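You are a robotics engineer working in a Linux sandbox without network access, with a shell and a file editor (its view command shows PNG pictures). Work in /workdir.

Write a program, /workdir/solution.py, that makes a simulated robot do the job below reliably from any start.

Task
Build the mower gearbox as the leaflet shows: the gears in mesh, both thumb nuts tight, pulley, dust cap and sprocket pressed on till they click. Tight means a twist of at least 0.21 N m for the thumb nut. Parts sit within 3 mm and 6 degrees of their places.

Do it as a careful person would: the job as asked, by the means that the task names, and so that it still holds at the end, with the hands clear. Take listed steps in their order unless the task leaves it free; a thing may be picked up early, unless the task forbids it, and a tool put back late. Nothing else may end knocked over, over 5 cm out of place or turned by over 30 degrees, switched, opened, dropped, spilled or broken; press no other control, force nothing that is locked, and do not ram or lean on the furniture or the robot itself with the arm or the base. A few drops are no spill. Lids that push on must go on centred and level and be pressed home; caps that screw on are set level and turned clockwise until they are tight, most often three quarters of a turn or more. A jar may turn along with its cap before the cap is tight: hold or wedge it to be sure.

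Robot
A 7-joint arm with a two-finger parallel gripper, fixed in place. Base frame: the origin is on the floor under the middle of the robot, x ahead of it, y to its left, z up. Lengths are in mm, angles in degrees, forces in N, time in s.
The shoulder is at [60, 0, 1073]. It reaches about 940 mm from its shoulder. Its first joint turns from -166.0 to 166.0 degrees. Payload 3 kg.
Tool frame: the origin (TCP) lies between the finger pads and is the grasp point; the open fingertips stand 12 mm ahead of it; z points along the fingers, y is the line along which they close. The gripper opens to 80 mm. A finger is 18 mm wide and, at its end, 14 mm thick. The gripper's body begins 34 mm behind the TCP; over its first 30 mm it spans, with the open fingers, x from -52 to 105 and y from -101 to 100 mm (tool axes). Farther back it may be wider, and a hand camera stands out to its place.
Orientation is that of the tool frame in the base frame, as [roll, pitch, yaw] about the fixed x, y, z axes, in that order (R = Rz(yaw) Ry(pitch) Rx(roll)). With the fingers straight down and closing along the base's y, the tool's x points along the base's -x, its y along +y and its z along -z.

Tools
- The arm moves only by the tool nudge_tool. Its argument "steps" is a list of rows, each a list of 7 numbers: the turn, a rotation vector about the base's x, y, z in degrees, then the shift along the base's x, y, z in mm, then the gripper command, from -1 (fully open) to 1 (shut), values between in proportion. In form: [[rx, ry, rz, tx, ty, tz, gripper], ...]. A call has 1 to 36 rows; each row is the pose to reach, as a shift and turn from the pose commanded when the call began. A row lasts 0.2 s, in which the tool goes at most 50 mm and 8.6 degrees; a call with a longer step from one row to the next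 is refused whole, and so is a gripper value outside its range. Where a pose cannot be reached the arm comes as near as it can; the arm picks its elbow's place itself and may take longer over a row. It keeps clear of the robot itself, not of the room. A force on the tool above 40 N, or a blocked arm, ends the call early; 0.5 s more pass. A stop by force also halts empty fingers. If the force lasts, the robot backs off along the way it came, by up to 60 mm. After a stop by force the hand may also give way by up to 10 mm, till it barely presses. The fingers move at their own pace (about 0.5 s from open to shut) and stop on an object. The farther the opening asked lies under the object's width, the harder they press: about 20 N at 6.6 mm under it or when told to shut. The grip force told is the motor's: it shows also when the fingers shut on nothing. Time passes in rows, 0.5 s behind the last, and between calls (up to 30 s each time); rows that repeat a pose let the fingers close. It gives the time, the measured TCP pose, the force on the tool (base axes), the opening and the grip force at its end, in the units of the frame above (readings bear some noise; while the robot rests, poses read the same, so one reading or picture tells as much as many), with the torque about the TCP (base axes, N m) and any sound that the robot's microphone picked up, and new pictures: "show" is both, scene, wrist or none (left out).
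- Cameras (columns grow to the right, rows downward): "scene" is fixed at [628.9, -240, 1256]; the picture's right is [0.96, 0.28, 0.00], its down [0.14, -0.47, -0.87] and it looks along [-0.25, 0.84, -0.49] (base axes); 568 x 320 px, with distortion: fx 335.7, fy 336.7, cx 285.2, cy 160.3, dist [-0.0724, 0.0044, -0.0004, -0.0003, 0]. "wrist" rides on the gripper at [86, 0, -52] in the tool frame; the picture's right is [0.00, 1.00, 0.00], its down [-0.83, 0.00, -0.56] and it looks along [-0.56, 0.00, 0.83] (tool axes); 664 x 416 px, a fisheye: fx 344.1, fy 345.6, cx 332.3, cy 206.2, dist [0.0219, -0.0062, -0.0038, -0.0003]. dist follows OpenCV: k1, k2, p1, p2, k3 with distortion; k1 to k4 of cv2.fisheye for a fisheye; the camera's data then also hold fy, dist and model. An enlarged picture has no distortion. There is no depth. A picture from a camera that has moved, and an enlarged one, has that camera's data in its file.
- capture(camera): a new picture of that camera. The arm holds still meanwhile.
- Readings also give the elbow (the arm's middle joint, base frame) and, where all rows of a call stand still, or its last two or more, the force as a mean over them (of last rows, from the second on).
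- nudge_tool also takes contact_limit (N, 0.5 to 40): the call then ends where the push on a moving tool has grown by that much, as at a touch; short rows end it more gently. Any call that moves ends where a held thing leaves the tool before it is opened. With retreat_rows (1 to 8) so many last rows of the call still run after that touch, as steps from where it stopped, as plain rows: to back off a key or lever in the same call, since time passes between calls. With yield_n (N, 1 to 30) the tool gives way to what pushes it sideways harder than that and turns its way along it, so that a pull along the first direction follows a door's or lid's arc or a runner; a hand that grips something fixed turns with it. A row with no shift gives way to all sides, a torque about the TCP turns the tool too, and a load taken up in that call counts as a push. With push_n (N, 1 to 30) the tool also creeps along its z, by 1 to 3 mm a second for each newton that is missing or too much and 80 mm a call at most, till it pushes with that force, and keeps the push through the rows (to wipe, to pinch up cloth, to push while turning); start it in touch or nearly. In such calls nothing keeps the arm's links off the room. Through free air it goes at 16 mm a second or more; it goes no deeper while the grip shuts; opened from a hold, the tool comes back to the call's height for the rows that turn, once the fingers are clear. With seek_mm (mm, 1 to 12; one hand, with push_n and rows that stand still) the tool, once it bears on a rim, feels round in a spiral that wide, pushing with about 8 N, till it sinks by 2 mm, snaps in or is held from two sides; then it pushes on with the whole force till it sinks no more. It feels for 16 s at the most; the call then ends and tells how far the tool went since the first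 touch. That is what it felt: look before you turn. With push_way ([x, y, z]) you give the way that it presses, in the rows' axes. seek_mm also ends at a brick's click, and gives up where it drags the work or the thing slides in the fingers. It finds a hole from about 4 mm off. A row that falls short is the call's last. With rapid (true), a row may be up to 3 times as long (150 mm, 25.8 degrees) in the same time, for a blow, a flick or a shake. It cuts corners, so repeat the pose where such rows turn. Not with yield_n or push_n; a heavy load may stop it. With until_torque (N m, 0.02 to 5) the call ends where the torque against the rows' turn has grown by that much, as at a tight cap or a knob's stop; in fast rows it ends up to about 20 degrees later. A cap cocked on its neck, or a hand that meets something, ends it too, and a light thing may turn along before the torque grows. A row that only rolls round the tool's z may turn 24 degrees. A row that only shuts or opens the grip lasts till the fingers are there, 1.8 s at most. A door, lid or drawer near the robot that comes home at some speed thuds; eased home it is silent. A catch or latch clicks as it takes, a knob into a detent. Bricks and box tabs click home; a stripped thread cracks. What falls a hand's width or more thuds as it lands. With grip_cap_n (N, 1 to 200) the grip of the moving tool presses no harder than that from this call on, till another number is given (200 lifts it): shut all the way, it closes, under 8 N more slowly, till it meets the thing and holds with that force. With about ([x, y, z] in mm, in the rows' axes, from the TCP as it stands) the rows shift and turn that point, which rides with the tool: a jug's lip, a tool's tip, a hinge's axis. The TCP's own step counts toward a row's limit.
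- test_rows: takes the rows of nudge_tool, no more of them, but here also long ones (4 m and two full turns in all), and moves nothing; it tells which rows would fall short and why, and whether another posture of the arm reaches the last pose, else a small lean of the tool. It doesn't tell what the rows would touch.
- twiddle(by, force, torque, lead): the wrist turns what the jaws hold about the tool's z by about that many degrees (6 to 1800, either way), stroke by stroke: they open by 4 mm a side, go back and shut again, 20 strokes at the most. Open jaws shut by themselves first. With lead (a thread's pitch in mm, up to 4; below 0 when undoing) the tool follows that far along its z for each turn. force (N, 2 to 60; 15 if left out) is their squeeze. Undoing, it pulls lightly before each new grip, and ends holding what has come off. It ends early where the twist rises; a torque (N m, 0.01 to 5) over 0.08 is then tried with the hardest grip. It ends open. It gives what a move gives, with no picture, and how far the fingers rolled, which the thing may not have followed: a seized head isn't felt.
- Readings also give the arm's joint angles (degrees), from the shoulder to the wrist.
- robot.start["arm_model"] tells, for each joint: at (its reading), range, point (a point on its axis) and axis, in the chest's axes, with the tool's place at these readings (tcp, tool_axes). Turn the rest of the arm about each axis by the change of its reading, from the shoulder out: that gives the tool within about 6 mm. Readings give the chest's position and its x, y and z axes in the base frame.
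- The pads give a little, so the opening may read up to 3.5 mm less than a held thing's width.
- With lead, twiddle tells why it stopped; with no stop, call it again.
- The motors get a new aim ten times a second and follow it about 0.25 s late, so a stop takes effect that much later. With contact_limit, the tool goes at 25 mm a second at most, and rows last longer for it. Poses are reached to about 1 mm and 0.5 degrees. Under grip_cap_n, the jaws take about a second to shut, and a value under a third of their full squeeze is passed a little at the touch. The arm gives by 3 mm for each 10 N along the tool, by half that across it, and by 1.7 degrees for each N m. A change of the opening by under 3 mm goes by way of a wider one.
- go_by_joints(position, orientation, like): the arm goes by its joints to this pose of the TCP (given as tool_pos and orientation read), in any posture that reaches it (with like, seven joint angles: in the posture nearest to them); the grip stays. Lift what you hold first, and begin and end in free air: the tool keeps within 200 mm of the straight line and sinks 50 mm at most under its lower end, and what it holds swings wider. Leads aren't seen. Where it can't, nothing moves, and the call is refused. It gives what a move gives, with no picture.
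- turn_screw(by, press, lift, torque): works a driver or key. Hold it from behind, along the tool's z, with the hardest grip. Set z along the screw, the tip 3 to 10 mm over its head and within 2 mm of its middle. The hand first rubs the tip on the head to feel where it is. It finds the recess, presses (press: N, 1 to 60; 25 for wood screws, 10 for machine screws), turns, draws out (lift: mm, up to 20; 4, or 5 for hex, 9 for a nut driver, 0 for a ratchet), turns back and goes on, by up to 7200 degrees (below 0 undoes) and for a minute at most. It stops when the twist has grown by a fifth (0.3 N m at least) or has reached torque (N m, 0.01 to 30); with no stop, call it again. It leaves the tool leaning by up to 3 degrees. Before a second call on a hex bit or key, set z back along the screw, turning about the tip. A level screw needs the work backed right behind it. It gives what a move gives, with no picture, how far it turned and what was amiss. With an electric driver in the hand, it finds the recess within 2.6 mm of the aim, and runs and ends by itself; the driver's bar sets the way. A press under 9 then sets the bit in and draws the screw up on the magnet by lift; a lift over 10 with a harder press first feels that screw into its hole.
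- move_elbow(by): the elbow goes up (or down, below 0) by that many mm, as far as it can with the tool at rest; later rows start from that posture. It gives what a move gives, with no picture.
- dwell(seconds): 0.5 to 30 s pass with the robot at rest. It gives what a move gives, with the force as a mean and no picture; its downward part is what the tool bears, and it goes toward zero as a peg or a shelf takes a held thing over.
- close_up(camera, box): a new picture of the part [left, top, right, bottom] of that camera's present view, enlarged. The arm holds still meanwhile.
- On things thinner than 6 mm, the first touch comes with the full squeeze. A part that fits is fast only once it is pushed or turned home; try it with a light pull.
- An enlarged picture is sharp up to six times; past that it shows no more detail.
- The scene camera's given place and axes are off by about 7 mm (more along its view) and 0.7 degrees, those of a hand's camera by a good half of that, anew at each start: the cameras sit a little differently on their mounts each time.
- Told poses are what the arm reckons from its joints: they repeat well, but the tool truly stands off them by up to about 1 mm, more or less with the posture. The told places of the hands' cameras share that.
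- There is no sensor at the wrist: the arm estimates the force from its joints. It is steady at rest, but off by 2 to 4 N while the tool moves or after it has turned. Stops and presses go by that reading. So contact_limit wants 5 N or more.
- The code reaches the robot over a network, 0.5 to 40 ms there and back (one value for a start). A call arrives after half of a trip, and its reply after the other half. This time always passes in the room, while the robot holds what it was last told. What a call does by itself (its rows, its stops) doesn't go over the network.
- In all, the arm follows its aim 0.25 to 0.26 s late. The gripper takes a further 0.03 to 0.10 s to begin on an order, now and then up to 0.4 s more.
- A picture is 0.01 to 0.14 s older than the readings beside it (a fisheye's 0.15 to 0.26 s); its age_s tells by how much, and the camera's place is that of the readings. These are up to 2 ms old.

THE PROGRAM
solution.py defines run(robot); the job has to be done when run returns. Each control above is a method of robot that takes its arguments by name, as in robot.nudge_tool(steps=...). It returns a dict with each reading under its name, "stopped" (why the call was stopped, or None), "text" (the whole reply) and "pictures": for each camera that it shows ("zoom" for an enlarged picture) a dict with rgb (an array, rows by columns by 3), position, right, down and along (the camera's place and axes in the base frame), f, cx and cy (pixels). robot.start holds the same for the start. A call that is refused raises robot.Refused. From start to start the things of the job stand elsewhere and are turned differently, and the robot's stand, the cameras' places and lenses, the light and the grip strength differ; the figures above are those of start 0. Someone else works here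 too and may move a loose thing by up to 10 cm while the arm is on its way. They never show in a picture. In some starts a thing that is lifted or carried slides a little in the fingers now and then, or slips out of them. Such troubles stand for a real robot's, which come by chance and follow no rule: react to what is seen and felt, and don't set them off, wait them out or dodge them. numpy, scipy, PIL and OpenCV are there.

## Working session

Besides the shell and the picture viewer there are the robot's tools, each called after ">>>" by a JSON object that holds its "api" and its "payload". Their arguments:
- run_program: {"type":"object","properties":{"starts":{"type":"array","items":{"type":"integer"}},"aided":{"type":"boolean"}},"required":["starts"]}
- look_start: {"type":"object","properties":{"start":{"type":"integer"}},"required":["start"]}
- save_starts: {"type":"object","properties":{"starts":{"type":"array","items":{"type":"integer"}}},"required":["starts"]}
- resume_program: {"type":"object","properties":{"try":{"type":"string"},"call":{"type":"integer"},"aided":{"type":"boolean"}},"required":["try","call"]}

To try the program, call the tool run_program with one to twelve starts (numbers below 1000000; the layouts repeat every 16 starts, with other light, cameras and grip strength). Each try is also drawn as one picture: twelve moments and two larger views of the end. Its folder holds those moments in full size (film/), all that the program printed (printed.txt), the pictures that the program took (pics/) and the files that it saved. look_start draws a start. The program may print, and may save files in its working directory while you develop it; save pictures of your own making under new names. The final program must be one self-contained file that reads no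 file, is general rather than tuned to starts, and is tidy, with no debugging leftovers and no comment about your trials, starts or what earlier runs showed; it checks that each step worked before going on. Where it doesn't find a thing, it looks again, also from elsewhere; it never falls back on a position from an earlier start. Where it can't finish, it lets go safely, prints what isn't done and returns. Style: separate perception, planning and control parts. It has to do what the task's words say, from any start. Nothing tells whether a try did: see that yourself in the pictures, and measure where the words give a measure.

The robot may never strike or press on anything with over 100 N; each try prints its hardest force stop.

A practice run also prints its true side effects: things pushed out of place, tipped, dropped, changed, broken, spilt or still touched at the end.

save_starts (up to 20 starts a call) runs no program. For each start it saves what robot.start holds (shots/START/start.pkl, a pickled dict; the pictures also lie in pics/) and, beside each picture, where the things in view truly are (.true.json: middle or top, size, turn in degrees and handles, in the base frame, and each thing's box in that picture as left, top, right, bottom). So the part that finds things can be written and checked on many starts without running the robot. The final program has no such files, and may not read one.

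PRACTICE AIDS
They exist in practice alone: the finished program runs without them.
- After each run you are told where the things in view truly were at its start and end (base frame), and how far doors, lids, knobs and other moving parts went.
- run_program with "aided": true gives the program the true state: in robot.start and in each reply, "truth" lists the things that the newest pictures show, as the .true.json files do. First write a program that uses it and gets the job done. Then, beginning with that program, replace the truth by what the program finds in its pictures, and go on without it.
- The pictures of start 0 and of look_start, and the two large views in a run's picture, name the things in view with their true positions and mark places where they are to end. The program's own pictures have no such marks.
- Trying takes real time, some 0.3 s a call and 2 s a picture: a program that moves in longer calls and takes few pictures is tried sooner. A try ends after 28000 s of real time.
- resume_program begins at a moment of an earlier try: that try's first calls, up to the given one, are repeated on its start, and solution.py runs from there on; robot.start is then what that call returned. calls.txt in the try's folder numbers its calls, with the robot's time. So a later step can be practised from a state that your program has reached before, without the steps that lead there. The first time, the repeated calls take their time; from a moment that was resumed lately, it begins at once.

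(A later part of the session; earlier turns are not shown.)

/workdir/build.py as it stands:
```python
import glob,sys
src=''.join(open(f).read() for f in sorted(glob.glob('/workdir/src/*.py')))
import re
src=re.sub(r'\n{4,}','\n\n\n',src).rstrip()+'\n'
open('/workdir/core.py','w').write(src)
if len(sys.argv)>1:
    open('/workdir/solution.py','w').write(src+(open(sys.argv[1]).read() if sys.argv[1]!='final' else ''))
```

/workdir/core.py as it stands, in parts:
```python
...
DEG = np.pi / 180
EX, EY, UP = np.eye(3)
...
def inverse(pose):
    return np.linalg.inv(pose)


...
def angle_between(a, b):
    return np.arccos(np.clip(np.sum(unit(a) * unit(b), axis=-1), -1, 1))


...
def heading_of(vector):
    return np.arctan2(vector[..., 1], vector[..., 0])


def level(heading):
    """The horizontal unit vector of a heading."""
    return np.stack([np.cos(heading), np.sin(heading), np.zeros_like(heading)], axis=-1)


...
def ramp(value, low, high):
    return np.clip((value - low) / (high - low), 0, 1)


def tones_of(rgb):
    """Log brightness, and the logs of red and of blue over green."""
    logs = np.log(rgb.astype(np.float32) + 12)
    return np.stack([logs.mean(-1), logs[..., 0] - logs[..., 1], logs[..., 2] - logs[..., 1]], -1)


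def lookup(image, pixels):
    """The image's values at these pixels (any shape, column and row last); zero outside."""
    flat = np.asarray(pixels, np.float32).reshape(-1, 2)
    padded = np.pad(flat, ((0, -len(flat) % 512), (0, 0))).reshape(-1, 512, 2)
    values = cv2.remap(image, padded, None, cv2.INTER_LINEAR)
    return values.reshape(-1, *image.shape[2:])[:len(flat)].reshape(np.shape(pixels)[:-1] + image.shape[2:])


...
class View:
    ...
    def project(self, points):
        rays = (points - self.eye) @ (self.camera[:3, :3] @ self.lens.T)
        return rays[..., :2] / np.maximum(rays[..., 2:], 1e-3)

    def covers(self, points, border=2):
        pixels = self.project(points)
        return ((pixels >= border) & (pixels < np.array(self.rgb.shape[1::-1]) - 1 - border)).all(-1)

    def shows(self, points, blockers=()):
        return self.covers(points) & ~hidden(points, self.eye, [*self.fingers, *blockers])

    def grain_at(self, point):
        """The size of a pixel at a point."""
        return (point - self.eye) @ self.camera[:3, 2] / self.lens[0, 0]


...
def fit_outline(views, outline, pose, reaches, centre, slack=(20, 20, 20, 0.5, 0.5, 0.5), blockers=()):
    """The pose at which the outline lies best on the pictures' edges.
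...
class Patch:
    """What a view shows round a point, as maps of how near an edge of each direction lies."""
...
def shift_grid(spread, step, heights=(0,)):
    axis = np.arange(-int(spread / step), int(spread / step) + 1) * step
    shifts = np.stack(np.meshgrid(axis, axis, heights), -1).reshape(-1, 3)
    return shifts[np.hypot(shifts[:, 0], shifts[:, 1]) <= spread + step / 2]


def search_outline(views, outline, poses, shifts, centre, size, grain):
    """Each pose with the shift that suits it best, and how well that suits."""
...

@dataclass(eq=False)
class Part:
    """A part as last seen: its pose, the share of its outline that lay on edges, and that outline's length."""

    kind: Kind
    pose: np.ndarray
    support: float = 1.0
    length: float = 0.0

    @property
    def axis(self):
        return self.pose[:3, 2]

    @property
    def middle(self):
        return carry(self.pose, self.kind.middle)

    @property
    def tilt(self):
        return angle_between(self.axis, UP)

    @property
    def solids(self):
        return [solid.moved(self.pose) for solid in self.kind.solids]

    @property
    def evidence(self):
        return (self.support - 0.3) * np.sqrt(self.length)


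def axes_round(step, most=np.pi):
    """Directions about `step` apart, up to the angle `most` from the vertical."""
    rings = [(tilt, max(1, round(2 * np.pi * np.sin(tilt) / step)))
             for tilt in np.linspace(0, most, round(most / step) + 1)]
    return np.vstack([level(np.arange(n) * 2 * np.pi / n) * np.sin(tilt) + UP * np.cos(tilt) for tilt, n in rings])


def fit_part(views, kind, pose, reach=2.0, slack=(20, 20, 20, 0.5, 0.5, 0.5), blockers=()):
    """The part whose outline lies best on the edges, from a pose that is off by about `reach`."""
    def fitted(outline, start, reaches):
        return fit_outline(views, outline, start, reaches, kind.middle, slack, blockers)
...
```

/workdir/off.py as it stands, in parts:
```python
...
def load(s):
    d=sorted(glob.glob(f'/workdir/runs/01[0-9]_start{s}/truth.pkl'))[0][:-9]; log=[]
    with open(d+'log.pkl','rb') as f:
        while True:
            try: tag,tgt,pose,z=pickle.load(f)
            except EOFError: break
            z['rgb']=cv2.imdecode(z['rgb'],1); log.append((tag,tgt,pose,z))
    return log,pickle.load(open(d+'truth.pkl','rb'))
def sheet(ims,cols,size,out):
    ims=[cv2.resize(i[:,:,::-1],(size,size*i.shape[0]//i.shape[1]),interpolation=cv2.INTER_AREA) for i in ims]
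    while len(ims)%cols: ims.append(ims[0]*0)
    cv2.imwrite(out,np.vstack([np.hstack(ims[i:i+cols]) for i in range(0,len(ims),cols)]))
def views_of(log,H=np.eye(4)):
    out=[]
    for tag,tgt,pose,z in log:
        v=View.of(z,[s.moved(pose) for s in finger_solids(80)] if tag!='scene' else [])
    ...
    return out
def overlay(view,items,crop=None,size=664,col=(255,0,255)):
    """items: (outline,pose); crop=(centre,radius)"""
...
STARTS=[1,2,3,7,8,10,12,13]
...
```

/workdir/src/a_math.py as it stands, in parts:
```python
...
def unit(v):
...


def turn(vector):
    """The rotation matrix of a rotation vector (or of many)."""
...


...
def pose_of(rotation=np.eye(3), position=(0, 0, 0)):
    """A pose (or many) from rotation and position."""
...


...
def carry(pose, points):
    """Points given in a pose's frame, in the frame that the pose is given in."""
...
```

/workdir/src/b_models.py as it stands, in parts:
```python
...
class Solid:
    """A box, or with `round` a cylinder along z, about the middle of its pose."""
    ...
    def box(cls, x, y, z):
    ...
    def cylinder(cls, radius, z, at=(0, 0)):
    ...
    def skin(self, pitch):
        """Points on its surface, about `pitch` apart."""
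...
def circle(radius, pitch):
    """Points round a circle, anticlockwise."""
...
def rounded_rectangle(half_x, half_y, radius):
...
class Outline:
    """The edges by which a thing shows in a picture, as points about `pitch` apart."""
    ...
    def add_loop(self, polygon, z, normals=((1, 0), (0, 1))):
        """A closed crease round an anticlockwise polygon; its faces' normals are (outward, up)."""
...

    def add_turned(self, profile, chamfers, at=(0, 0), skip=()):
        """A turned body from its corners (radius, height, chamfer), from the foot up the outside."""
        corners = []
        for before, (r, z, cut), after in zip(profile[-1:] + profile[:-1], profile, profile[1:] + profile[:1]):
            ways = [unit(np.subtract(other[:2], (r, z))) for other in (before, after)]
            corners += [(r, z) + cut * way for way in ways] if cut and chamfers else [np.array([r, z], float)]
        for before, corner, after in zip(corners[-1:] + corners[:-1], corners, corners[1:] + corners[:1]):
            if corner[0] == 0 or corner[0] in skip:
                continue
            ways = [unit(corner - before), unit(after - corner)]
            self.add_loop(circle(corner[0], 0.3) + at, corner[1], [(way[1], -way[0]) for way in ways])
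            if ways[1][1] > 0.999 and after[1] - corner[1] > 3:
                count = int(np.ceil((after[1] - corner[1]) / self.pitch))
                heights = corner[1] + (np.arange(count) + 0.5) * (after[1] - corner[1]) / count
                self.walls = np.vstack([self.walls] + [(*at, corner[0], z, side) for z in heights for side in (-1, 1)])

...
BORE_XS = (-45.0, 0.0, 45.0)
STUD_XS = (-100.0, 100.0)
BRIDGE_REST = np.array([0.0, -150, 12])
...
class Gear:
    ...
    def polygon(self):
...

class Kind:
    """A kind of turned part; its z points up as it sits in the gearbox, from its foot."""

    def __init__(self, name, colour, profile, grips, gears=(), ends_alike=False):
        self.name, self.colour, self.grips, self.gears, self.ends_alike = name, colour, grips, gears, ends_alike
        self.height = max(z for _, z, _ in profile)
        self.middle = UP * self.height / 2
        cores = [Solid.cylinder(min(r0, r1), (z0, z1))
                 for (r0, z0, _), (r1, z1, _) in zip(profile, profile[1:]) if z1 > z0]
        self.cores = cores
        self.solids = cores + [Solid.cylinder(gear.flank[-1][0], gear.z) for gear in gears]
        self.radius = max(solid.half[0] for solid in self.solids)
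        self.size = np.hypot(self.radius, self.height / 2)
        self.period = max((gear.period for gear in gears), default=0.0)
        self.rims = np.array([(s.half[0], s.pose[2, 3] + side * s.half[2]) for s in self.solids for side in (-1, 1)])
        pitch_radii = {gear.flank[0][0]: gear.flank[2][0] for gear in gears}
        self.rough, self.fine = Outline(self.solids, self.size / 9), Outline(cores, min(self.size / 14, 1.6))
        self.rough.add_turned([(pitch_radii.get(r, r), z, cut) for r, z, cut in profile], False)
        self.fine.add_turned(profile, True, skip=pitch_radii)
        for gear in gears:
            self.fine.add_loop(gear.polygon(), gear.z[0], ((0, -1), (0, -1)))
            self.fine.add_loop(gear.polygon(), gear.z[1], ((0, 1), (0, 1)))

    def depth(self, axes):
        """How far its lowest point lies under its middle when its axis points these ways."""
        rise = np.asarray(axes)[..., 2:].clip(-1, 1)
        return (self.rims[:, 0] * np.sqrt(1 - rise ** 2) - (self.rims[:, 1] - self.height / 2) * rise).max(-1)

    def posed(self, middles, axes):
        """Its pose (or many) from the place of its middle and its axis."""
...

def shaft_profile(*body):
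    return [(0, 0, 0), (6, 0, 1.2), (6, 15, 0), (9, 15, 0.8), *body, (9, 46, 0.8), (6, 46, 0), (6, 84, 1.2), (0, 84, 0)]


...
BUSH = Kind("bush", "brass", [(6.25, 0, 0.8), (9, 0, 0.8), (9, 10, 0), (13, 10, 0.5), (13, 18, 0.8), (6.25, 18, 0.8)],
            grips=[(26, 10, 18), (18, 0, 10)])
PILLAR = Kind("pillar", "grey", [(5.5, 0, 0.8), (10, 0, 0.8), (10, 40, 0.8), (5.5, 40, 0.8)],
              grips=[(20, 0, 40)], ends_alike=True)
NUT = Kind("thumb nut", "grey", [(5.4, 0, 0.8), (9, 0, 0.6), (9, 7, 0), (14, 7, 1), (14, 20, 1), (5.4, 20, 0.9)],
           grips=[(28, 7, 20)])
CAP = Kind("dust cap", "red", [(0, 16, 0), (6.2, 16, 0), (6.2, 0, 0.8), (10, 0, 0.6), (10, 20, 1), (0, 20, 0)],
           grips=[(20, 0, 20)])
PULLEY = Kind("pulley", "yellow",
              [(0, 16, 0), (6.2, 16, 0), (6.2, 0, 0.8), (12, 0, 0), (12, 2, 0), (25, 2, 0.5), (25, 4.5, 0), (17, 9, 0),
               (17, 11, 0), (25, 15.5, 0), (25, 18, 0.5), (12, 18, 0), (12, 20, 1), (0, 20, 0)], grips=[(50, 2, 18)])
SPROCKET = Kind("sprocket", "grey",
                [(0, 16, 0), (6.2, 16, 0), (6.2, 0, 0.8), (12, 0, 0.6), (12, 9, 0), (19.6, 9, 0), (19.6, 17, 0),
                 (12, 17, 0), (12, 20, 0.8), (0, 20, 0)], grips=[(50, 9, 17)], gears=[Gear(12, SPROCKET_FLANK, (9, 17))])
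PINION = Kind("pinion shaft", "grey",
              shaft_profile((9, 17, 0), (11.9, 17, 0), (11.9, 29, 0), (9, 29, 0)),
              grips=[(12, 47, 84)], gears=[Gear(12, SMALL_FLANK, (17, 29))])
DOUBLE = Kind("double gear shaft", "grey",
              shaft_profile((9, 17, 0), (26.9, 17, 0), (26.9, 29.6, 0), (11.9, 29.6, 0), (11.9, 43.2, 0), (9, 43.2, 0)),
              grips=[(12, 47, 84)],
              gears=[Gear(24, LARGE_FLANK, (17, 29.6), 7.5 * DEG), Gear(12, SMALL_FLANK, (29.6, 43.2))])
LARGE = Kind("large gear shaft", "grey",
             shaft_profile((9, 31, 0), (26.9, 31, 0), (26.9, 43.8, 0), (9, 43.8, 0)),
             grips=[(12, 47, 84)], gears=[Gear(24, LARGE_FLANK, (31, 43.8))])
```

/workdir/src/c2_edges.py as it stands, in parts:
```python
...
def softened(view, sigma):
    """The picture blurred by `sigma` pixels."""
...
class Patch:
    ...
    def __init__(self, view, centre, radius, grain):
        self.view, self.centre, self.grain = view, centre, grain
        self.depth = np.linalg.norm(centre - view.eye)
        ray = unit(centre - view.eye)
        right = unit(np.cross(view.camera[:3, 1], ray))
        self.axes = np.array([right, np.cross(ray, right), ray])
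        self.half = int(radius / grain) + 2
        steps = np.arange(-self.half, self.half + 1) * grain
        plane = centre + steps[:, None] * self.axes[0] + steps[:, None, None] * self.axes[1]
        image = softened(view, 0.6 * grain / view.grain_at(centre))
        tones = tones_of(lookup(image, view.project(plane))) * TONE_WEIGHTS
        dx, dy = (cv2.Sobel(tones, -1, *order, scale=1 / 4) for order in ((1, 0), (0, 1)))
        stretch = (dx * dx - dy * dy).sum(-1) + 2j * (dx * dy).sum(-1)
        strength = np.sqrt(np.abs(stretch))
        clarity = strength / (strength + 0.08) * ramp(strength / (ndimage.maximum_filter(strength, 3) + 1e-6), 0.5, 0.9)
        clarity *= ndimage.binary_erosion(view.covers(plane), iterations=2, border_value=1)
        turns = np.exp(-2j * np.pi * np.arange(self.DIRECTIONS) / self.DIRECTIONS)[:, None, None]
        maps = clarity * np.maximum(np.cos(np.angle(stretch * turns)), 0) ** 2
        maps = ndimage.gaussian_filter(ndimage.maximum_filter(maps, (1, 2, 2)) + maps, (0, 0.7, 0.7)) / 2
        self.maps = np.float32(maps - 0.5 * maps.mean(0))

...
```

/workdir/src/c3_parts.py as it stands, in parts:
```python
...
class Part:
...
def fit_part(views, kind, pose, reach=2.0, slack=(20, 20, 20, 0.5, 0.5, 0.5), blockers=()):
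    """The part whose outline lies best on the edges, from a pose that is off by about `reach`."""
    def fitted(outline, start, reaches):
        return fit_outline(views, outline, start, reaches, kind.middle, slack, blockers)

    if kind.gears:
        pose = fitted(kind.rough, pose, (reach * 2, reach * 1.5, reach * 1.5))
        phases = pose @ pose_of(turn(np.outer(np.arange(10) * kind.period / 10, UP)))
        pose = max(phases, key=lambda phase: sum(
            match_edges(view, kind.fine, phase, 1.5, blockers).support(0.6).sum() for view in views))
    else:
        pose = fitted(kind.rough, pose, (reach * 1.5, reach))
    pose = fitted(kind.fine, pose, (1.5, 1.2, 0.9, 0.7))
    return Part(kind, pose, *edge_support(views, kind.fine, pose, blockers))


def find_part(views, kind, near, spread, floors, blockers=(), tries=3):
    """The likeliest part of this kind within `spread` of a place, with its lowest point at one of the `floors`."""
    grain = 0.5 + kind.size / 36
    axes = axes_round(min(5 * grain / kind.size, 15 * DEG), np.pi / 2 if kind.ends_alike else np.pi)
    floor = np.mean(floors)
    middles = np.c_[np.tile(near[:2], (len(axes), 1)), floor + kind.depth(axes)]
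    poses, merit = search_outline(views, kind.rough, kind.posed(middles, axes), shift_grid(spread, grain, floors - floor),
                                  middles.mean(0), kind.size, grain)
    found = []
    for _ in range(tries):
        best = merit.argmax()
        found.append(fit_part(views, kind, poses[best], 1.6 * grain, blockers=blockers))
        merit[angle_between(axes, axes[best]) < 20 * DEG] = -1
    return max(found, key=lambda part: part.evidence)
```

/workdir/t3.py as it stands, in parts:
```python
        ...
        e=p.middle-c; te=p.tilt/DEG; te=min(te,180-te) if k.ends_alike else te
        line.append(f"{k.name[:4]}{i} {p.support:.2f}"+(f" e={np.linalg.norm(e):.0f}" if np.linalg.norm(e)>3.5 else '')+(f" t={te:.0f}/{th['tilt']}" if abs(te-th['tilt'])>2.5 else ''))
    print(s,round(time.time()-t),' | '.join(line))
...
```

```bash
cd /workdir && python3 - <<'EOF'
s=open('/workdir/src/b_models.py').read()
old=s[s.index("        cores = [Solid.cylinder(min(r0"):s.index("        self.radius = max")]
s=s.replace(old,'''        self.solids = cylinders_of(profile) + [Solid.cylinder(gear.flank[-1][0], gear.z) for gear in gears]
''')
old=s[s.index("        self.rough, self.fine = Outline(self.solids"):s.index("        self.fine.add_turned")]
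s=s.replace(old,'''        smooth = [(pitch_radii.get(r, r), z, cut) for r, z, cut in profile]
        self.rough = Outline(cylinders_of(smooth), self.size / 9)
        self.rough.add_turned(smooth, False)
        self.fine = Outline(cylinders_of(profile), min(self.size / 14, 1.6))
''')
s=s.replace('''class Kind:''','''def cylinders_of(profile):
    return [Solid.cylinder(min(r0, r1), (z0, z1)) for (r0, z0, _), (r1, z1, _) in zip(profile, profile[1:]) if z1 > z0]


class Kind:''')
s=s.replace("(9, 46, 0.8), (6, 46, 0), (6, 84, 1.2)","(9, 46.5, 0.8), (6, 46.5, 0), (6, 84, 1.3)").replace("(25, 18, 0.5), (12, 18, 0), (12, 20, 1)","(25, 18, 0.3), (12, 18, 0), (12, 20, 0.8)")
open('/workdir/src/b_models.py','w').write(s)
EOF
python3 build.py; cat > t7.py <<'EOF'
from off import *
cal=pickle.load(open('v/cal.pkl','rb')); ims=[]
for s,i in ((8,2),(7,2),(1,0)):
    log,T=load(s); H,B=cal[s]; V=[v for v in views_of(log,H) if v.tag.startswith('near')][i:i+2]; k=DOUBLE; c=V[0].tgt
    p=Patch(V[0],c,60,2.0); m=p.maps; 
    hsv=np.dstack([m.argmax(0)*22,np.full(m.shape[1:],255),(m.max(0)*400).clip(0,255)]).astype(np.uint8)
    ims.append(cv2.resize(cv2.cvtColor(hsv,cv2.COLOR_HSV2RGB),(400,400),interpolation=cv2.INTER_NEAREST))
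    axes=axes_round(11*DEG); floors=B[2,3]+np.arange(-16,3,2.); fl=floors.mean(); mid=np.c_[np.tile(c[:2],(len(axes),1)),fl+k.depth(axes)]
    P,me=search_outline(V,k.rough,k.posed(mid,axes),shift_grid(10,2,floors-fl),mid.mean(0),k.size,2.0)
    o=np.argsort(-me)[:6]; print(me[0],me[o],angle_between(axes[o],UP)/DEG)
    ims+= [overlay(v,[(k.rough,P[o[0]])],(c,60),400) for v in V]
    ims.append(overlay(V[0],[(k.rough,fit_outline(V,k.rough,P[o[0]],(6,4.5,4.5),k.middle))],(c,60),400))
sheet(ims,4,400,'v/m1.png')
EOF
python3 t7.py
```

```text
0.1712321246493388 [0.18 0.17 0.17 0.17 0.17 0.16] [ 11.25   0.   146.25  11.25 157.5   11.25]
0.1709546793539693 [0.17 0.17 0.17 0.17 0.16 0.16] [11.25  0.   11.25 11.25 22.5  11.25]
0.1134036419883607 [0.14 0.14 0.14 0.14 0.13 0.13] [11.25 33.75 22.5  22.5  22.5  33.75]
```

View /workdir/v/m1.png

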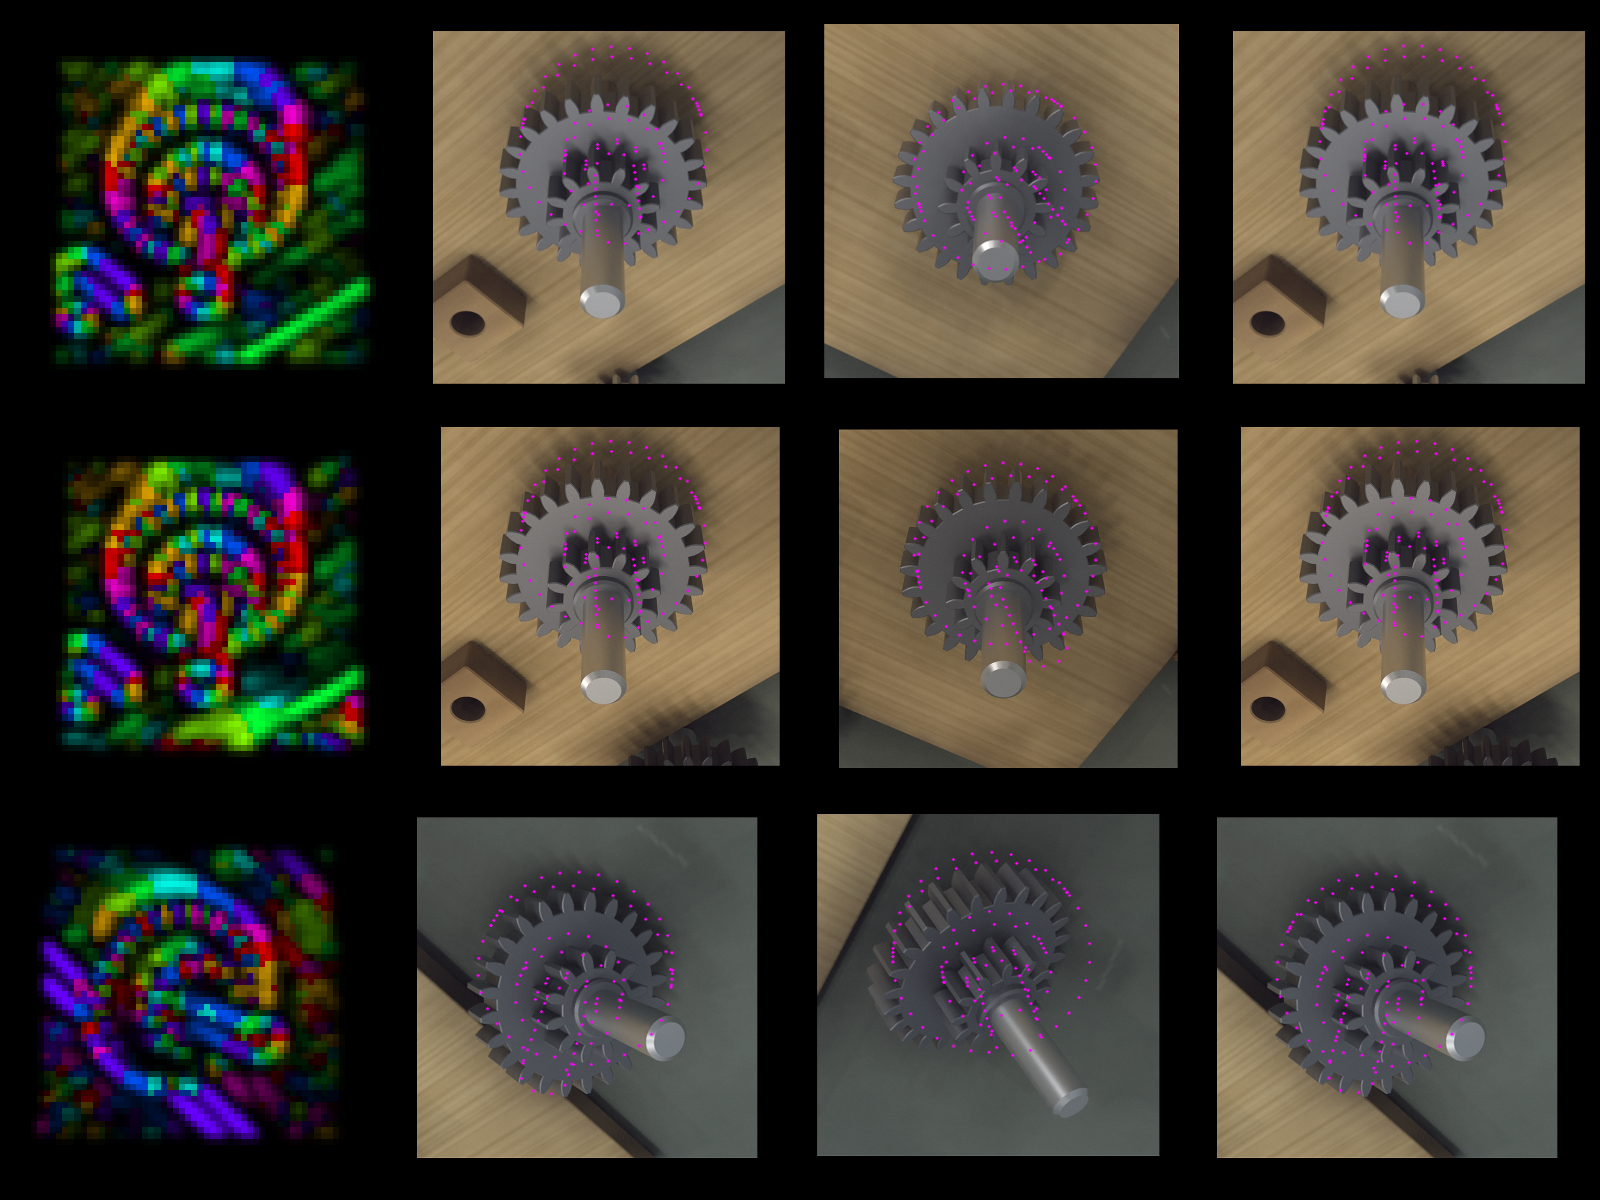

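```bash
cd /workdir && python3 - <<'EOF'
s=open('/workdir/src/a_math.py').read()
s=s.replace('''    def add_turned(self''','''    def add_knurl(self, radius, z):
        """Teeth in no particular phase: edges that run outward on both faces and upward round the rim."""
        ring = circle(radius, self.pitch * 1.5)
        out = unit(np.c_[ring, np.zeros(len(ring))])
        up = np.broadcast_to(UP, out.shape)
        for height, along, face in ((z[0], out, -up), (z[1], out, up), (np.mean(z), up, out)):
            self.creases = np.concatenate([self.creases, np.stack([radius * out + height * up, along, face, face], 1)])

    def add_turned(self''')
open('/workdir/src/a_math.py','w').write(s)
s=open('/workdir/src/b_models.py').read()
old=s[s.index("        pitch_radii = {"):s.index("    def depth(self")]
s=s.replace(old,'''        roots = [gear.flank[0][0] for gear in gears]
        self.rough = Outline(cylinders_of(profile), min(self.size / 9, 3.0))
        self.fine = Outline(cylinders_of(profile), min(self.size / 14, 1.6))
        self.rough.add_turned(profile, False, skip=roots)
        self.fine.add_turned(profile, True, skip=roots)
        for gear in gears:
            self.rough.add_knurl(gear.flank[2][0], gear.z)
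            self.fine.add_loop(gear.polygon(), gear.z[0], ((0, -1), (0, -1)))
            self.fine.add_loop(gear.polygon(), gear.z[1], ((0, 1), (0, 1)))

''')
open('/workdir/src/b_models.py','w').write(s)
s=open('/workdir/src/c2_edges.py').read()
s=s.replace("steps = np.arange(-self.half, self.half + 1) * grain","steps = np.arange(-2 * self.half, 2 * self.half + 1) * grain / 2")
s=s.replace("image = softened(view, 0.6 * grain / view.grain_at(centre))","image = softened(view, 0.3 * grain / view.grain_at(centre))")
s=s.replace('''        maps = ndimage.gaussian_filter(ndimage.maximum_filter(maps, (1, 2, 2)) + maps, (0, 0.7, 0.7)) / 2
''','''        maps = ndimage.gaussian_filter(ndimage.maximum_filter(maps, (1, 3, 3)), (0, 1, 1))[:, ::2, ::2]
''')
open('/workdir/src/c2_edges.py','w').write(s)
s=open('/workdir/src/c3_parts.py').read()
old=s[s.index("    if kind.gears:\n"):s.index("    pose = fitted(kind.fine")]
s=s.replace(old,'''    pose = fitted(kind.rough, pose, (reach * 1.5, reach, reach))
    if kind.gears:
        phases = pose @ pose_of(turn(np.outer(np.arange(10) * kind.period / 10, UP)))
        shifts = shift_grid(2.5, 0.8, (-1.5, 0, 1.5))
        phases, merit = search_outline(views, kind.fine, phases, shifts, carry(pose, kind.middle), kind.size, 0.9)
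        pose = phases[merit.argmax()]
''')
s=s.replace("np.pi / 2 if kind.ends_alike else np.pi)","np.pi / 2 if kind.ends_alike else np.pi)").replace("min(5 * grain / kind.size, 15 * DEG)","min(4 * grain / kind.size, 15 * DEG)")
open('/workdir/src/c3_parts.py','w').write(s)
EOF
python3 build.py; python3 t3.py | sed 's/| \(bush\|pill\|thum\|dust\|pull\)[0-9]* 0\.[6-9][0-9]*\( e=4\)\?\( t=3\/0\)\? //g; s/| \(bush\|pill\|thum\|dust\|pull\)[0-9]* 0\.[6-9][0-9]* //g'
```

```text
Traceback (most recent call last):
  File "/workdir/t3.py", line 1, in <module>
    from off import *
  File "/workdir/off.py", line 1, in <module>
    from core import *
  File "/workdir/core.py", line 360, in <module>
    SPROCKET = Kind("sprocket", "grey",
  File "/workdir/core.py", line 326, in __init__
    self.rough.add_knurl(gear.flank[2][0], gear.z)
    ^^^^^^^^^^^^^^^^^^^^
AttributeError: 'Outline' object has no attribute 'add_knurl'
```

```bash
cd /workdir && python3 - <<'EOF'
s=open('/workdir/src/b_models.py').read()
s=s.replace('''    def add_turned(self''','''    def add_knurl(self, radius, z):
        """Teeth in no particular phase: edges that run outward on both faces and upward round the rim."""
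        ring = circle(radius, self.pitch * 1.5)
        out = unit(np.c_[ring, np.zeros(len(ring))])
        up = np.broadcast_to(UP, out.shape)
        for height, along, face in ((z[0], out, -up), (z[1], out, up), (np.mean(z), up, out)):
            self.creases = np.concatenate([self.creases, np.stack([radius * out + height * up, along, face, face], 1)])

    def add_turned(self''')
open('/workdir/src/b_models.py','w').write(s)
s=open('t3.py').read()
s=s.replace('        line.append(','        if p.support<0.6 or np.linalg.norm(e)>4.5 or abs(te-th["tilt"])>4: line.append(')
open('t3.py','w').write(s)
EOF
python3 build.py; python3 t3.py
```

```text
1 8 larg2 0.57 | pini8 0.56 | bush10 0.60 t=4/0
2 9 bush8 0.62 e=4 t=6/0
3 9 pini0 0.63 e=5 | bush8 0.55 t=68/73
7 9 thum10 0.54 t=7/0
8 10 larg0 0.54 e=4 | bush6 0.61 t=6/0 | thum18 0.62 e=4 t=6/0 | pull26 0.49 e=4 t=3/0
10 11 
12 9 doub0 0.51 | bush14 0.49 e=5 t=28/0
13 9 
```

```bash
cd /workdir && cat > t8.py <<'EOF'
from off import *
cal=pickle.load(open('v/cal.pkl','rb')); ims=[]
for s in STARTS:
    log,T=load(s); H,B=cal[s]; V=[v for v in views_of(log,H) if v.tag=='grid']
    x,y=np.meshgrid(np.arange(-560,560,1.4),np.arange(330,-300,-1.4)); P=carry(B,np.stack([x,y,0*x-7],-1).reshape(-1,3))
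    w=np.array([v.shows(P)/(50+np.linalg.norm(P-v.eye,axis=1)-300) for v in V]); c=np.array([lookup(v.rgb,v.project(P)) for v in V])
    im=c[w.argmax(0),np.arange(len(P))]*(w.max(0)>0)[:,None]; ims.append(im.reshape(*x.shape,3).astype(np.uint8))
sheet(ims,2,800,'v/m1.png')
EOF
python3 t8.py
```

```text
(no output)
```

View /workdir/v/m1.png

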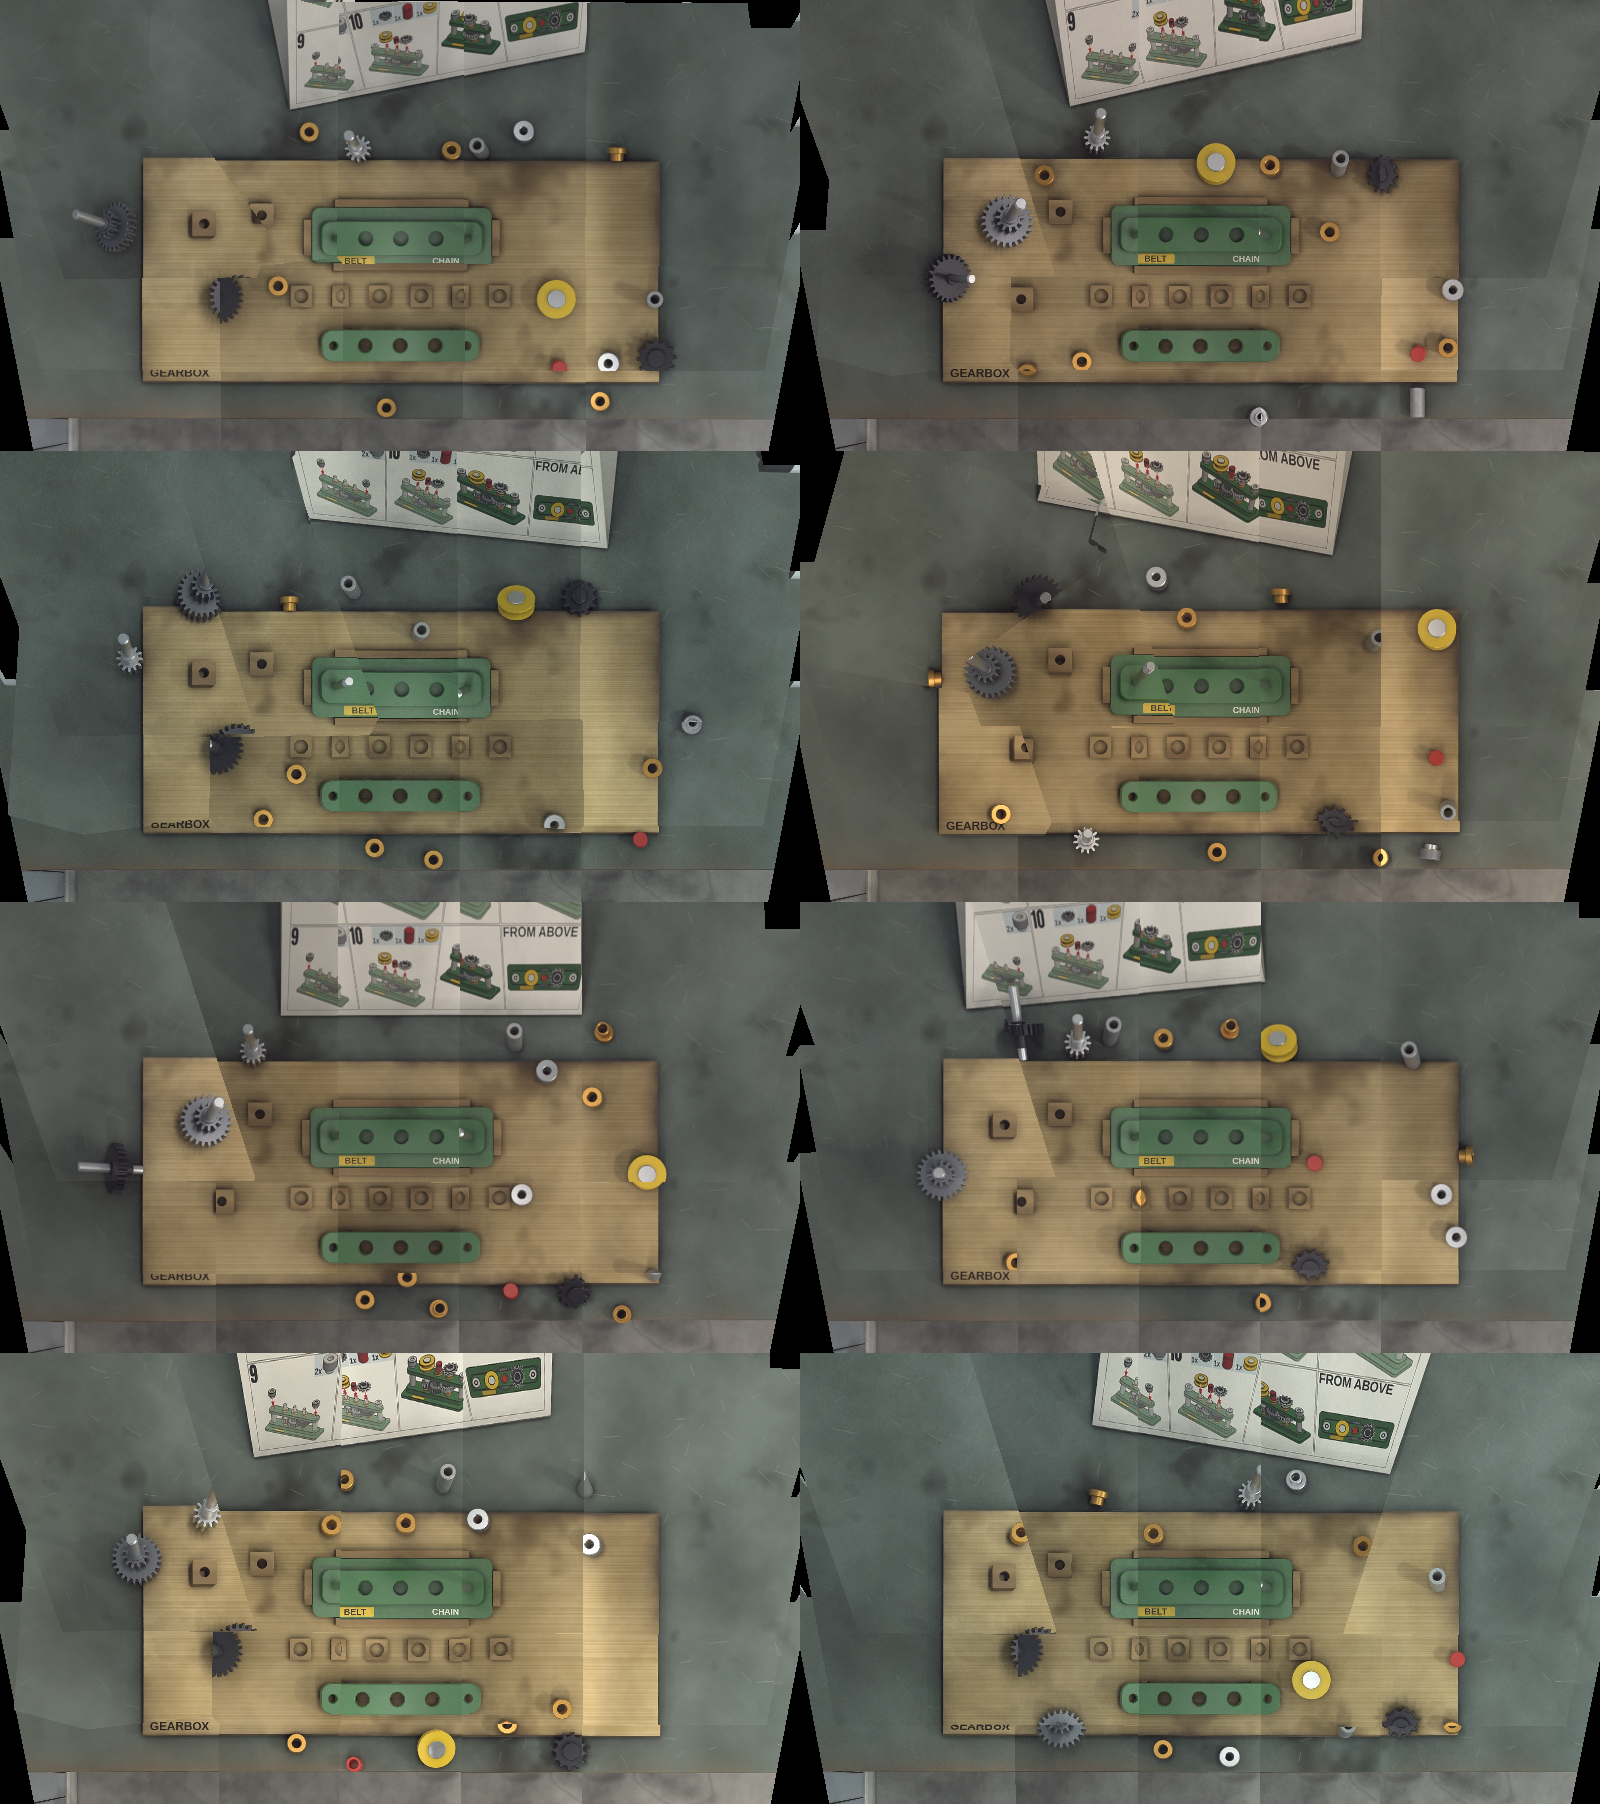

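```bash
cd /workdir
cat > t9.py <<'EOF'
from off import *
cal=pickle.load(open('v/cal.pkl','rb')); ims=[]
for s in STARTS:
    log,T=load(s); H,B=cal[s]; V=[v for v in views_of(log,H) if v.tag=='grid']
    def tone(P):
        P=carry(B,P); return np.median(np.vstack([tones_of(lookup(softened(v,1.5),v.project(P[v.shows(P)]))) for v in V if v.shows(P).any()]),0)
    g=lambda x,y,z: np.stack(np.meshgrid(x,y,[z]),-1).reshape(-1,3)*1.
    wood=tone(g(np.r_[160:340:8,-340:-160:8],np.arange(-190,90,8),0)); tab=tone(g(np.r_[380:460:8,-460:-380:8],np.arange(-190,150,8),-14))
    d=wood[1:]-tab[1:]; A=np.array([d/(d@d),np.array([-d[1],d[0]])/(d@d)])
    line=f"{s} wood {wood} tab {tab} "
    for name,r,dz in (('flanged bush',10,9),('belt pulley',18,8),('dust cap',8,10),('pillar',8,20),('thumb nut',10,10),('large gear shaft',20,2),('double gear shaft',22,-12)):
        P=[np.c_[circle(r,2),np.full(len(circle(r,2)),dz)]+t['centre'] for t in T['truth'] if t['name']==name and t['tilt']==0]
        if P: line+=f" {name[-5:]} {A@(tone(carry(inverse(B),np.vstack(P)))[1:]-tab[1:])}"
    print(line)
    if s in (2,3):
        for v in (V[1],V[4],V[12],V[14]):
            t=(tones_of(softened(v,1.5))[...,1:]-tab[1:])@A.T
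            ims.append((np.dstack([ramp(t[...,0],1,2.2),ramp(t[...,1],0,.5),ramp(t[...,1],.5,1.5)])*255).astype(np.uint8))
sheet(ims,4,400,'v/m1.png')
EOF
python3 t9.py
```

```text
1 wood [ 4.92  0.12 -0.27] tab [ 4.57 -0.07 -0.04]   bush [ 1.89 -0.22] ulley [ 2.66 -1.22] t cap [1.65 2.01] illar [0.02 0.22] b nut [-0.02  0.24] shaft [-0.15  0.42]
2 wood [ 4.85  0.16 -0.28] tab [ 4.51 -0.03 -0.05]   bush [ 1.84 -0.2 ] ulley [ 2.91 -1.41] t cap [1.74 2.08] illar [0.02 0.21] b nut [-0.02  0.23] shaft [-0.13  0.3 ]
3 wood [ 4.88  0.09 -0.28] tab [ 4.56 -0.1  -0.04]   bush [ 1.9 -0.2] t cap [1.64 2.1 ] illar [0.05 0.19] b nut [0.04 0.24] shaft [-0.15  0.43] shaft [-0.17  0.31]
7 wood [ 4.88  0.17 -0.32] tab [ 4.6  -0.02 -0.09]   bush [ 1.84 -0.19] ulley [ 2.79 -1.31] t cap [1.86 2.26] illar [0.03 0.23] b nut [-0.02  0.23] shaft [-0.21  0.5 ] shaft [-0.14  0.31]
8 wood [ 4.9   0.14 -0.28] tab [ 4.56 -0.04 -0.05]   bush [ 1.87 -0.18] ulley [ 2.85 -1.33] t cap [1.76 2.24] illar [0.04 0.21] b nut [-0.03  0.23] shaft [-0.14  0.3 ]
10 wood [ 4.98  0.13 -0.28] tab [ 4.58 -0.06 -0.05]   bush [ 1.88 -0.22] t cap [1.69 2.01] illar [0.02 0.19] b nut [-0.01  0.25] shaft [-0.14  0.31]
12 wood [ 5.07  0.13 -0.3 ] tab [ 4.73 -0.06 -0.07]   bush [ 1.88 -0.23] illar [0.02 0.22] b nut [-0.04  0.25] shaft [-0.11  0.42] shaft [-0.16  0.32]
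13 wood [ 4.97  0.09 -0.28] tab [ 4.68 -0.1  -0.05]   bush [ 1.85 -0.19] ulley [ 2.76 -1.31] t cap [1.9  2.27] illar [0.05 0.25] b nut [0.01 0.26] shaft [-0.15  0.45] shaft [-0.11  0.3 ]
```

View /workdir/v/m1.png

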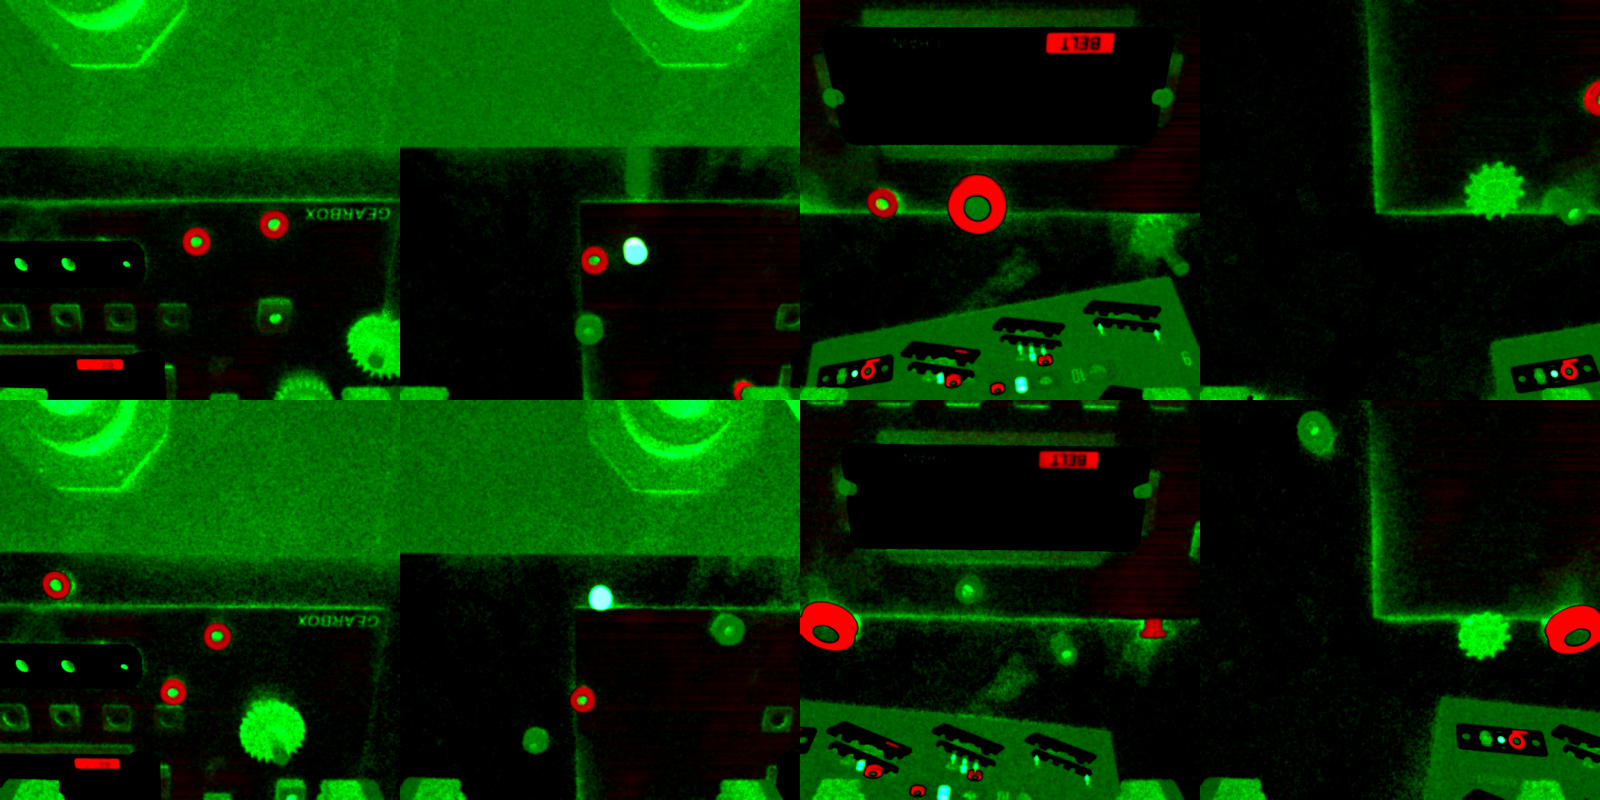

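```bash
cd /workdir && python3 - <<'EOF'
s=open('/workdir/src/b_models.py').read()
a=s.index("class Kind:"); b=s.index("def shaft_profile")
s=s[:a]+'''@dataclass(eq=False)
class Kind:
    """A kind of part. Its z points up as it sits in the gearbox, from its foot.

    `grips` are the bands by which it may be held: (width, lowest z, highest z).
    """

    name: str
    colour: str
    solids: list
    rough: Outline
    fine: Outline
    grips: list
    gears: list = ()
    ends_alike: bool = False

    def __post_init__(self):
        self.rims = np.array([(s.half[0], s.pose[2, 3] + side * s.half[2]) for s in self.solids for side in (-1, 1)])
        self.radius, self.height = self.rims.max(0)
        self.middle = UP * self.height / 2
        self.size = np.hypot(self.radius, self.height / 2)
        self.period = max((gear.period for gear in self.gears), default=0.0)
        self.skin = np.vstack([solid.skin(4.0) for solid in self.solids])

    def depth(self, axes):
        """How far its lowest point lies under its middle when its axis points these ways."""
        rise = np.asarray(axes)[..., 2:].clip(-1, 1)
        return (self.rims[:, 0] * np.sqrt(1 - rise ** 2) - (self.rims[:, 1] - self.height / 2) * rise).max(-1)

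    def posed(self, middles, axes):
        """Its pose (or many) from the place of its middle and its axis."""
        rotation = turn(level(heading_of(axes) + np.pi / 2) * angle_between(UP, axes)[..., None])
        return pose_of(rotation, middles - axes * self.height / 2)


def turned_kind(name, colour, profile, grips, gears=(), ends_alike=False):
    cores = [Solid.cylinder(min(r0, r1), (z0, z1)) for (r0, z0, _), (r1, z1, _) in zip(profile, profile[1:]) if z1 > z0]
    pitch = 2.8 if gears else 1.8
    rough, fine = Outline(cores, pitch), Outline(cores, pitch * 0.6)
    roots = [gear.flank[0][0] for gear in gears]
    rough.add_turned(profile, False, skip=roots)
    fine.add_turned(profile, True, skip=roots)
    for gear in gears:
        rough.add_knurl(gear.flank[2][0], gear.z)
        fine.add_loop(gear.polygon(), gear.z[0], ((0, -1), (0, -1)))
        fine.add_loop(gear.polygon(), gear.z[1], ((0, 1), (0, 1)))
    wheels = [Solid.cylinder(gear.flank[-1][0], gear.z) for gear in gears]
    return Kind(name, colour, cores + wheels, rough, fine, grips, gears, ends_alike)


def bridge_kind():
    solids = [Solid.box((-115, 115), (-20, 20), (0, 10))]
    rough, fine = Outline(solids, 4.0), Outline(solids, 2.0)
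    for outline in (rough, fine):
        outline.add_loop(rounded_rectangle(115, 20, 14), 10)
        outline.pitch /= 2
        for x, radius in [(x, 9.25) for x in BORE_XS] + [(x, 5.6) for x in STUD_XS]:
            outline.add_loop(circle(radius, 0.3) + (x, 0), 10, ((0, 1), (0, 1)))
    return Kind("bridge plate", "green", solids, rough, fine, grips=[(40, 0, 10)])


'''+s[b:]
s=s.replace("def cylinders_of(profile):\n    return [Solid.cylinder(min(r0, r1), (z0, z1)) for (r0, z0, _), (r1, z1, _) in zip(profile, profile[1:]) if z1 > z0]\n\n\n","")
import re
s=re.sub(r'= Kind\("','= turned_kind("',s)
s+='''BRIDGE = bridge_kind()

STOCK = {BUSH: 6, PINION: 1, DOUBLE: 1, LARGE: 1, PILLAR: 2, NUT: 2, PULLEY: 1, CAP: 1, SPROCKET: 1}
'''
open('/workdir/src/b_models.py','w').write(s)
EOF
python3 build.py; cat > t10.py <<'EOF'
from off import *
cal=pickle.load(open('v/cal.pkl','rb')); ims=[]
feet={2:((-182,182),(226,276)),10:((-328,183),(88,220)),8:((-166,172),(254,172))}
for s in (2,8,10):
    log,T=load(s); H,B=cal[s]; A=views_of(log,H); V=[v for v in A if v.tag in('grid','cal')]
    # plane sweep at two lines
    for x in ((0,) if s!=10 else (-120,)):
      out=[]
      for y in range(200,400,25):
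        best=[]
        for z in range(-14,220,2):
            g=np.stack(np.meshgrid(np.arange(-30,30,1.5)+x,np.arange(-6,7,1.5)+y,[z]),-1).reshape(-1,3)*1.; g[:,2]+=(g[:,1]-y)*1.0; P=carry(B,g)
            c=np.array([lookup(softened(v,1),v.project(P)).mean(1) for v in V if v.shows(P).all()])
            if len(c)<2: continue
            c-=c.mean(1,keepdims=True); c/=np.linalg.norm(c,axis=1,keepdims=True)+100; m=c@c.T; best.append(((m.sum()-np.trace(m))/len(c)/(len(c)-1),z))
        if best: out.append((y,max(best)[1],round(float(max(best)[0]),1)))
      print(s,out)
    p=Part(BRIDGE,B@pose_of(position=BRIDGE_REST)); vs=[v for v in V if v.covers(p.middle,100)]
    p=fit_part(vs,BRIDGE,p.pose,2,(5,5,2,.01,.01,.05)); print(p.support,(inverse(B)@p.pose)[:3,3])
    if s==2: ims=[overlay(vs[0],[(BRIDGE.fine,p.pose)],(carry(p.pose,[70,0,0]),65),500)]
    if s!=8: ims.append(cv2.resize(A[0].rgb[:,:,:],(500,500)))
sheet(ims,3,500,'v/m1.png')
EOF
python3 t10.py
```

```text
2 [(200, 10, 0.3), (225, -8, 0.8), (250, 44, 0.6), (275, -12, 0.3), (300, 4, 0.1), (325, -2, -0.0), (350, 2, -0.0), (375, -14, -0.2)]
0.7583062703127905 [   0.55 -150.38   12.26]
8 [(200, 36, 0.7), (225, 40, 0.3), (250, 0, 0.1), (275, 12, 0.3), (300, -2, 0.1), (325, -14, -0.1)]
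0.7521971042408867 [  -0.17 -149.76   12.17]
10 [(200, -12, 0.8), (225, 36, 0.8), (250, 30, 0.5), (275, 10, 0.2), (300, 44, 0.2), (325, 16, 0.0), (350, -8, 0.0)]
0.7591415823782304 [   0.42 -150.35   12.53]
```

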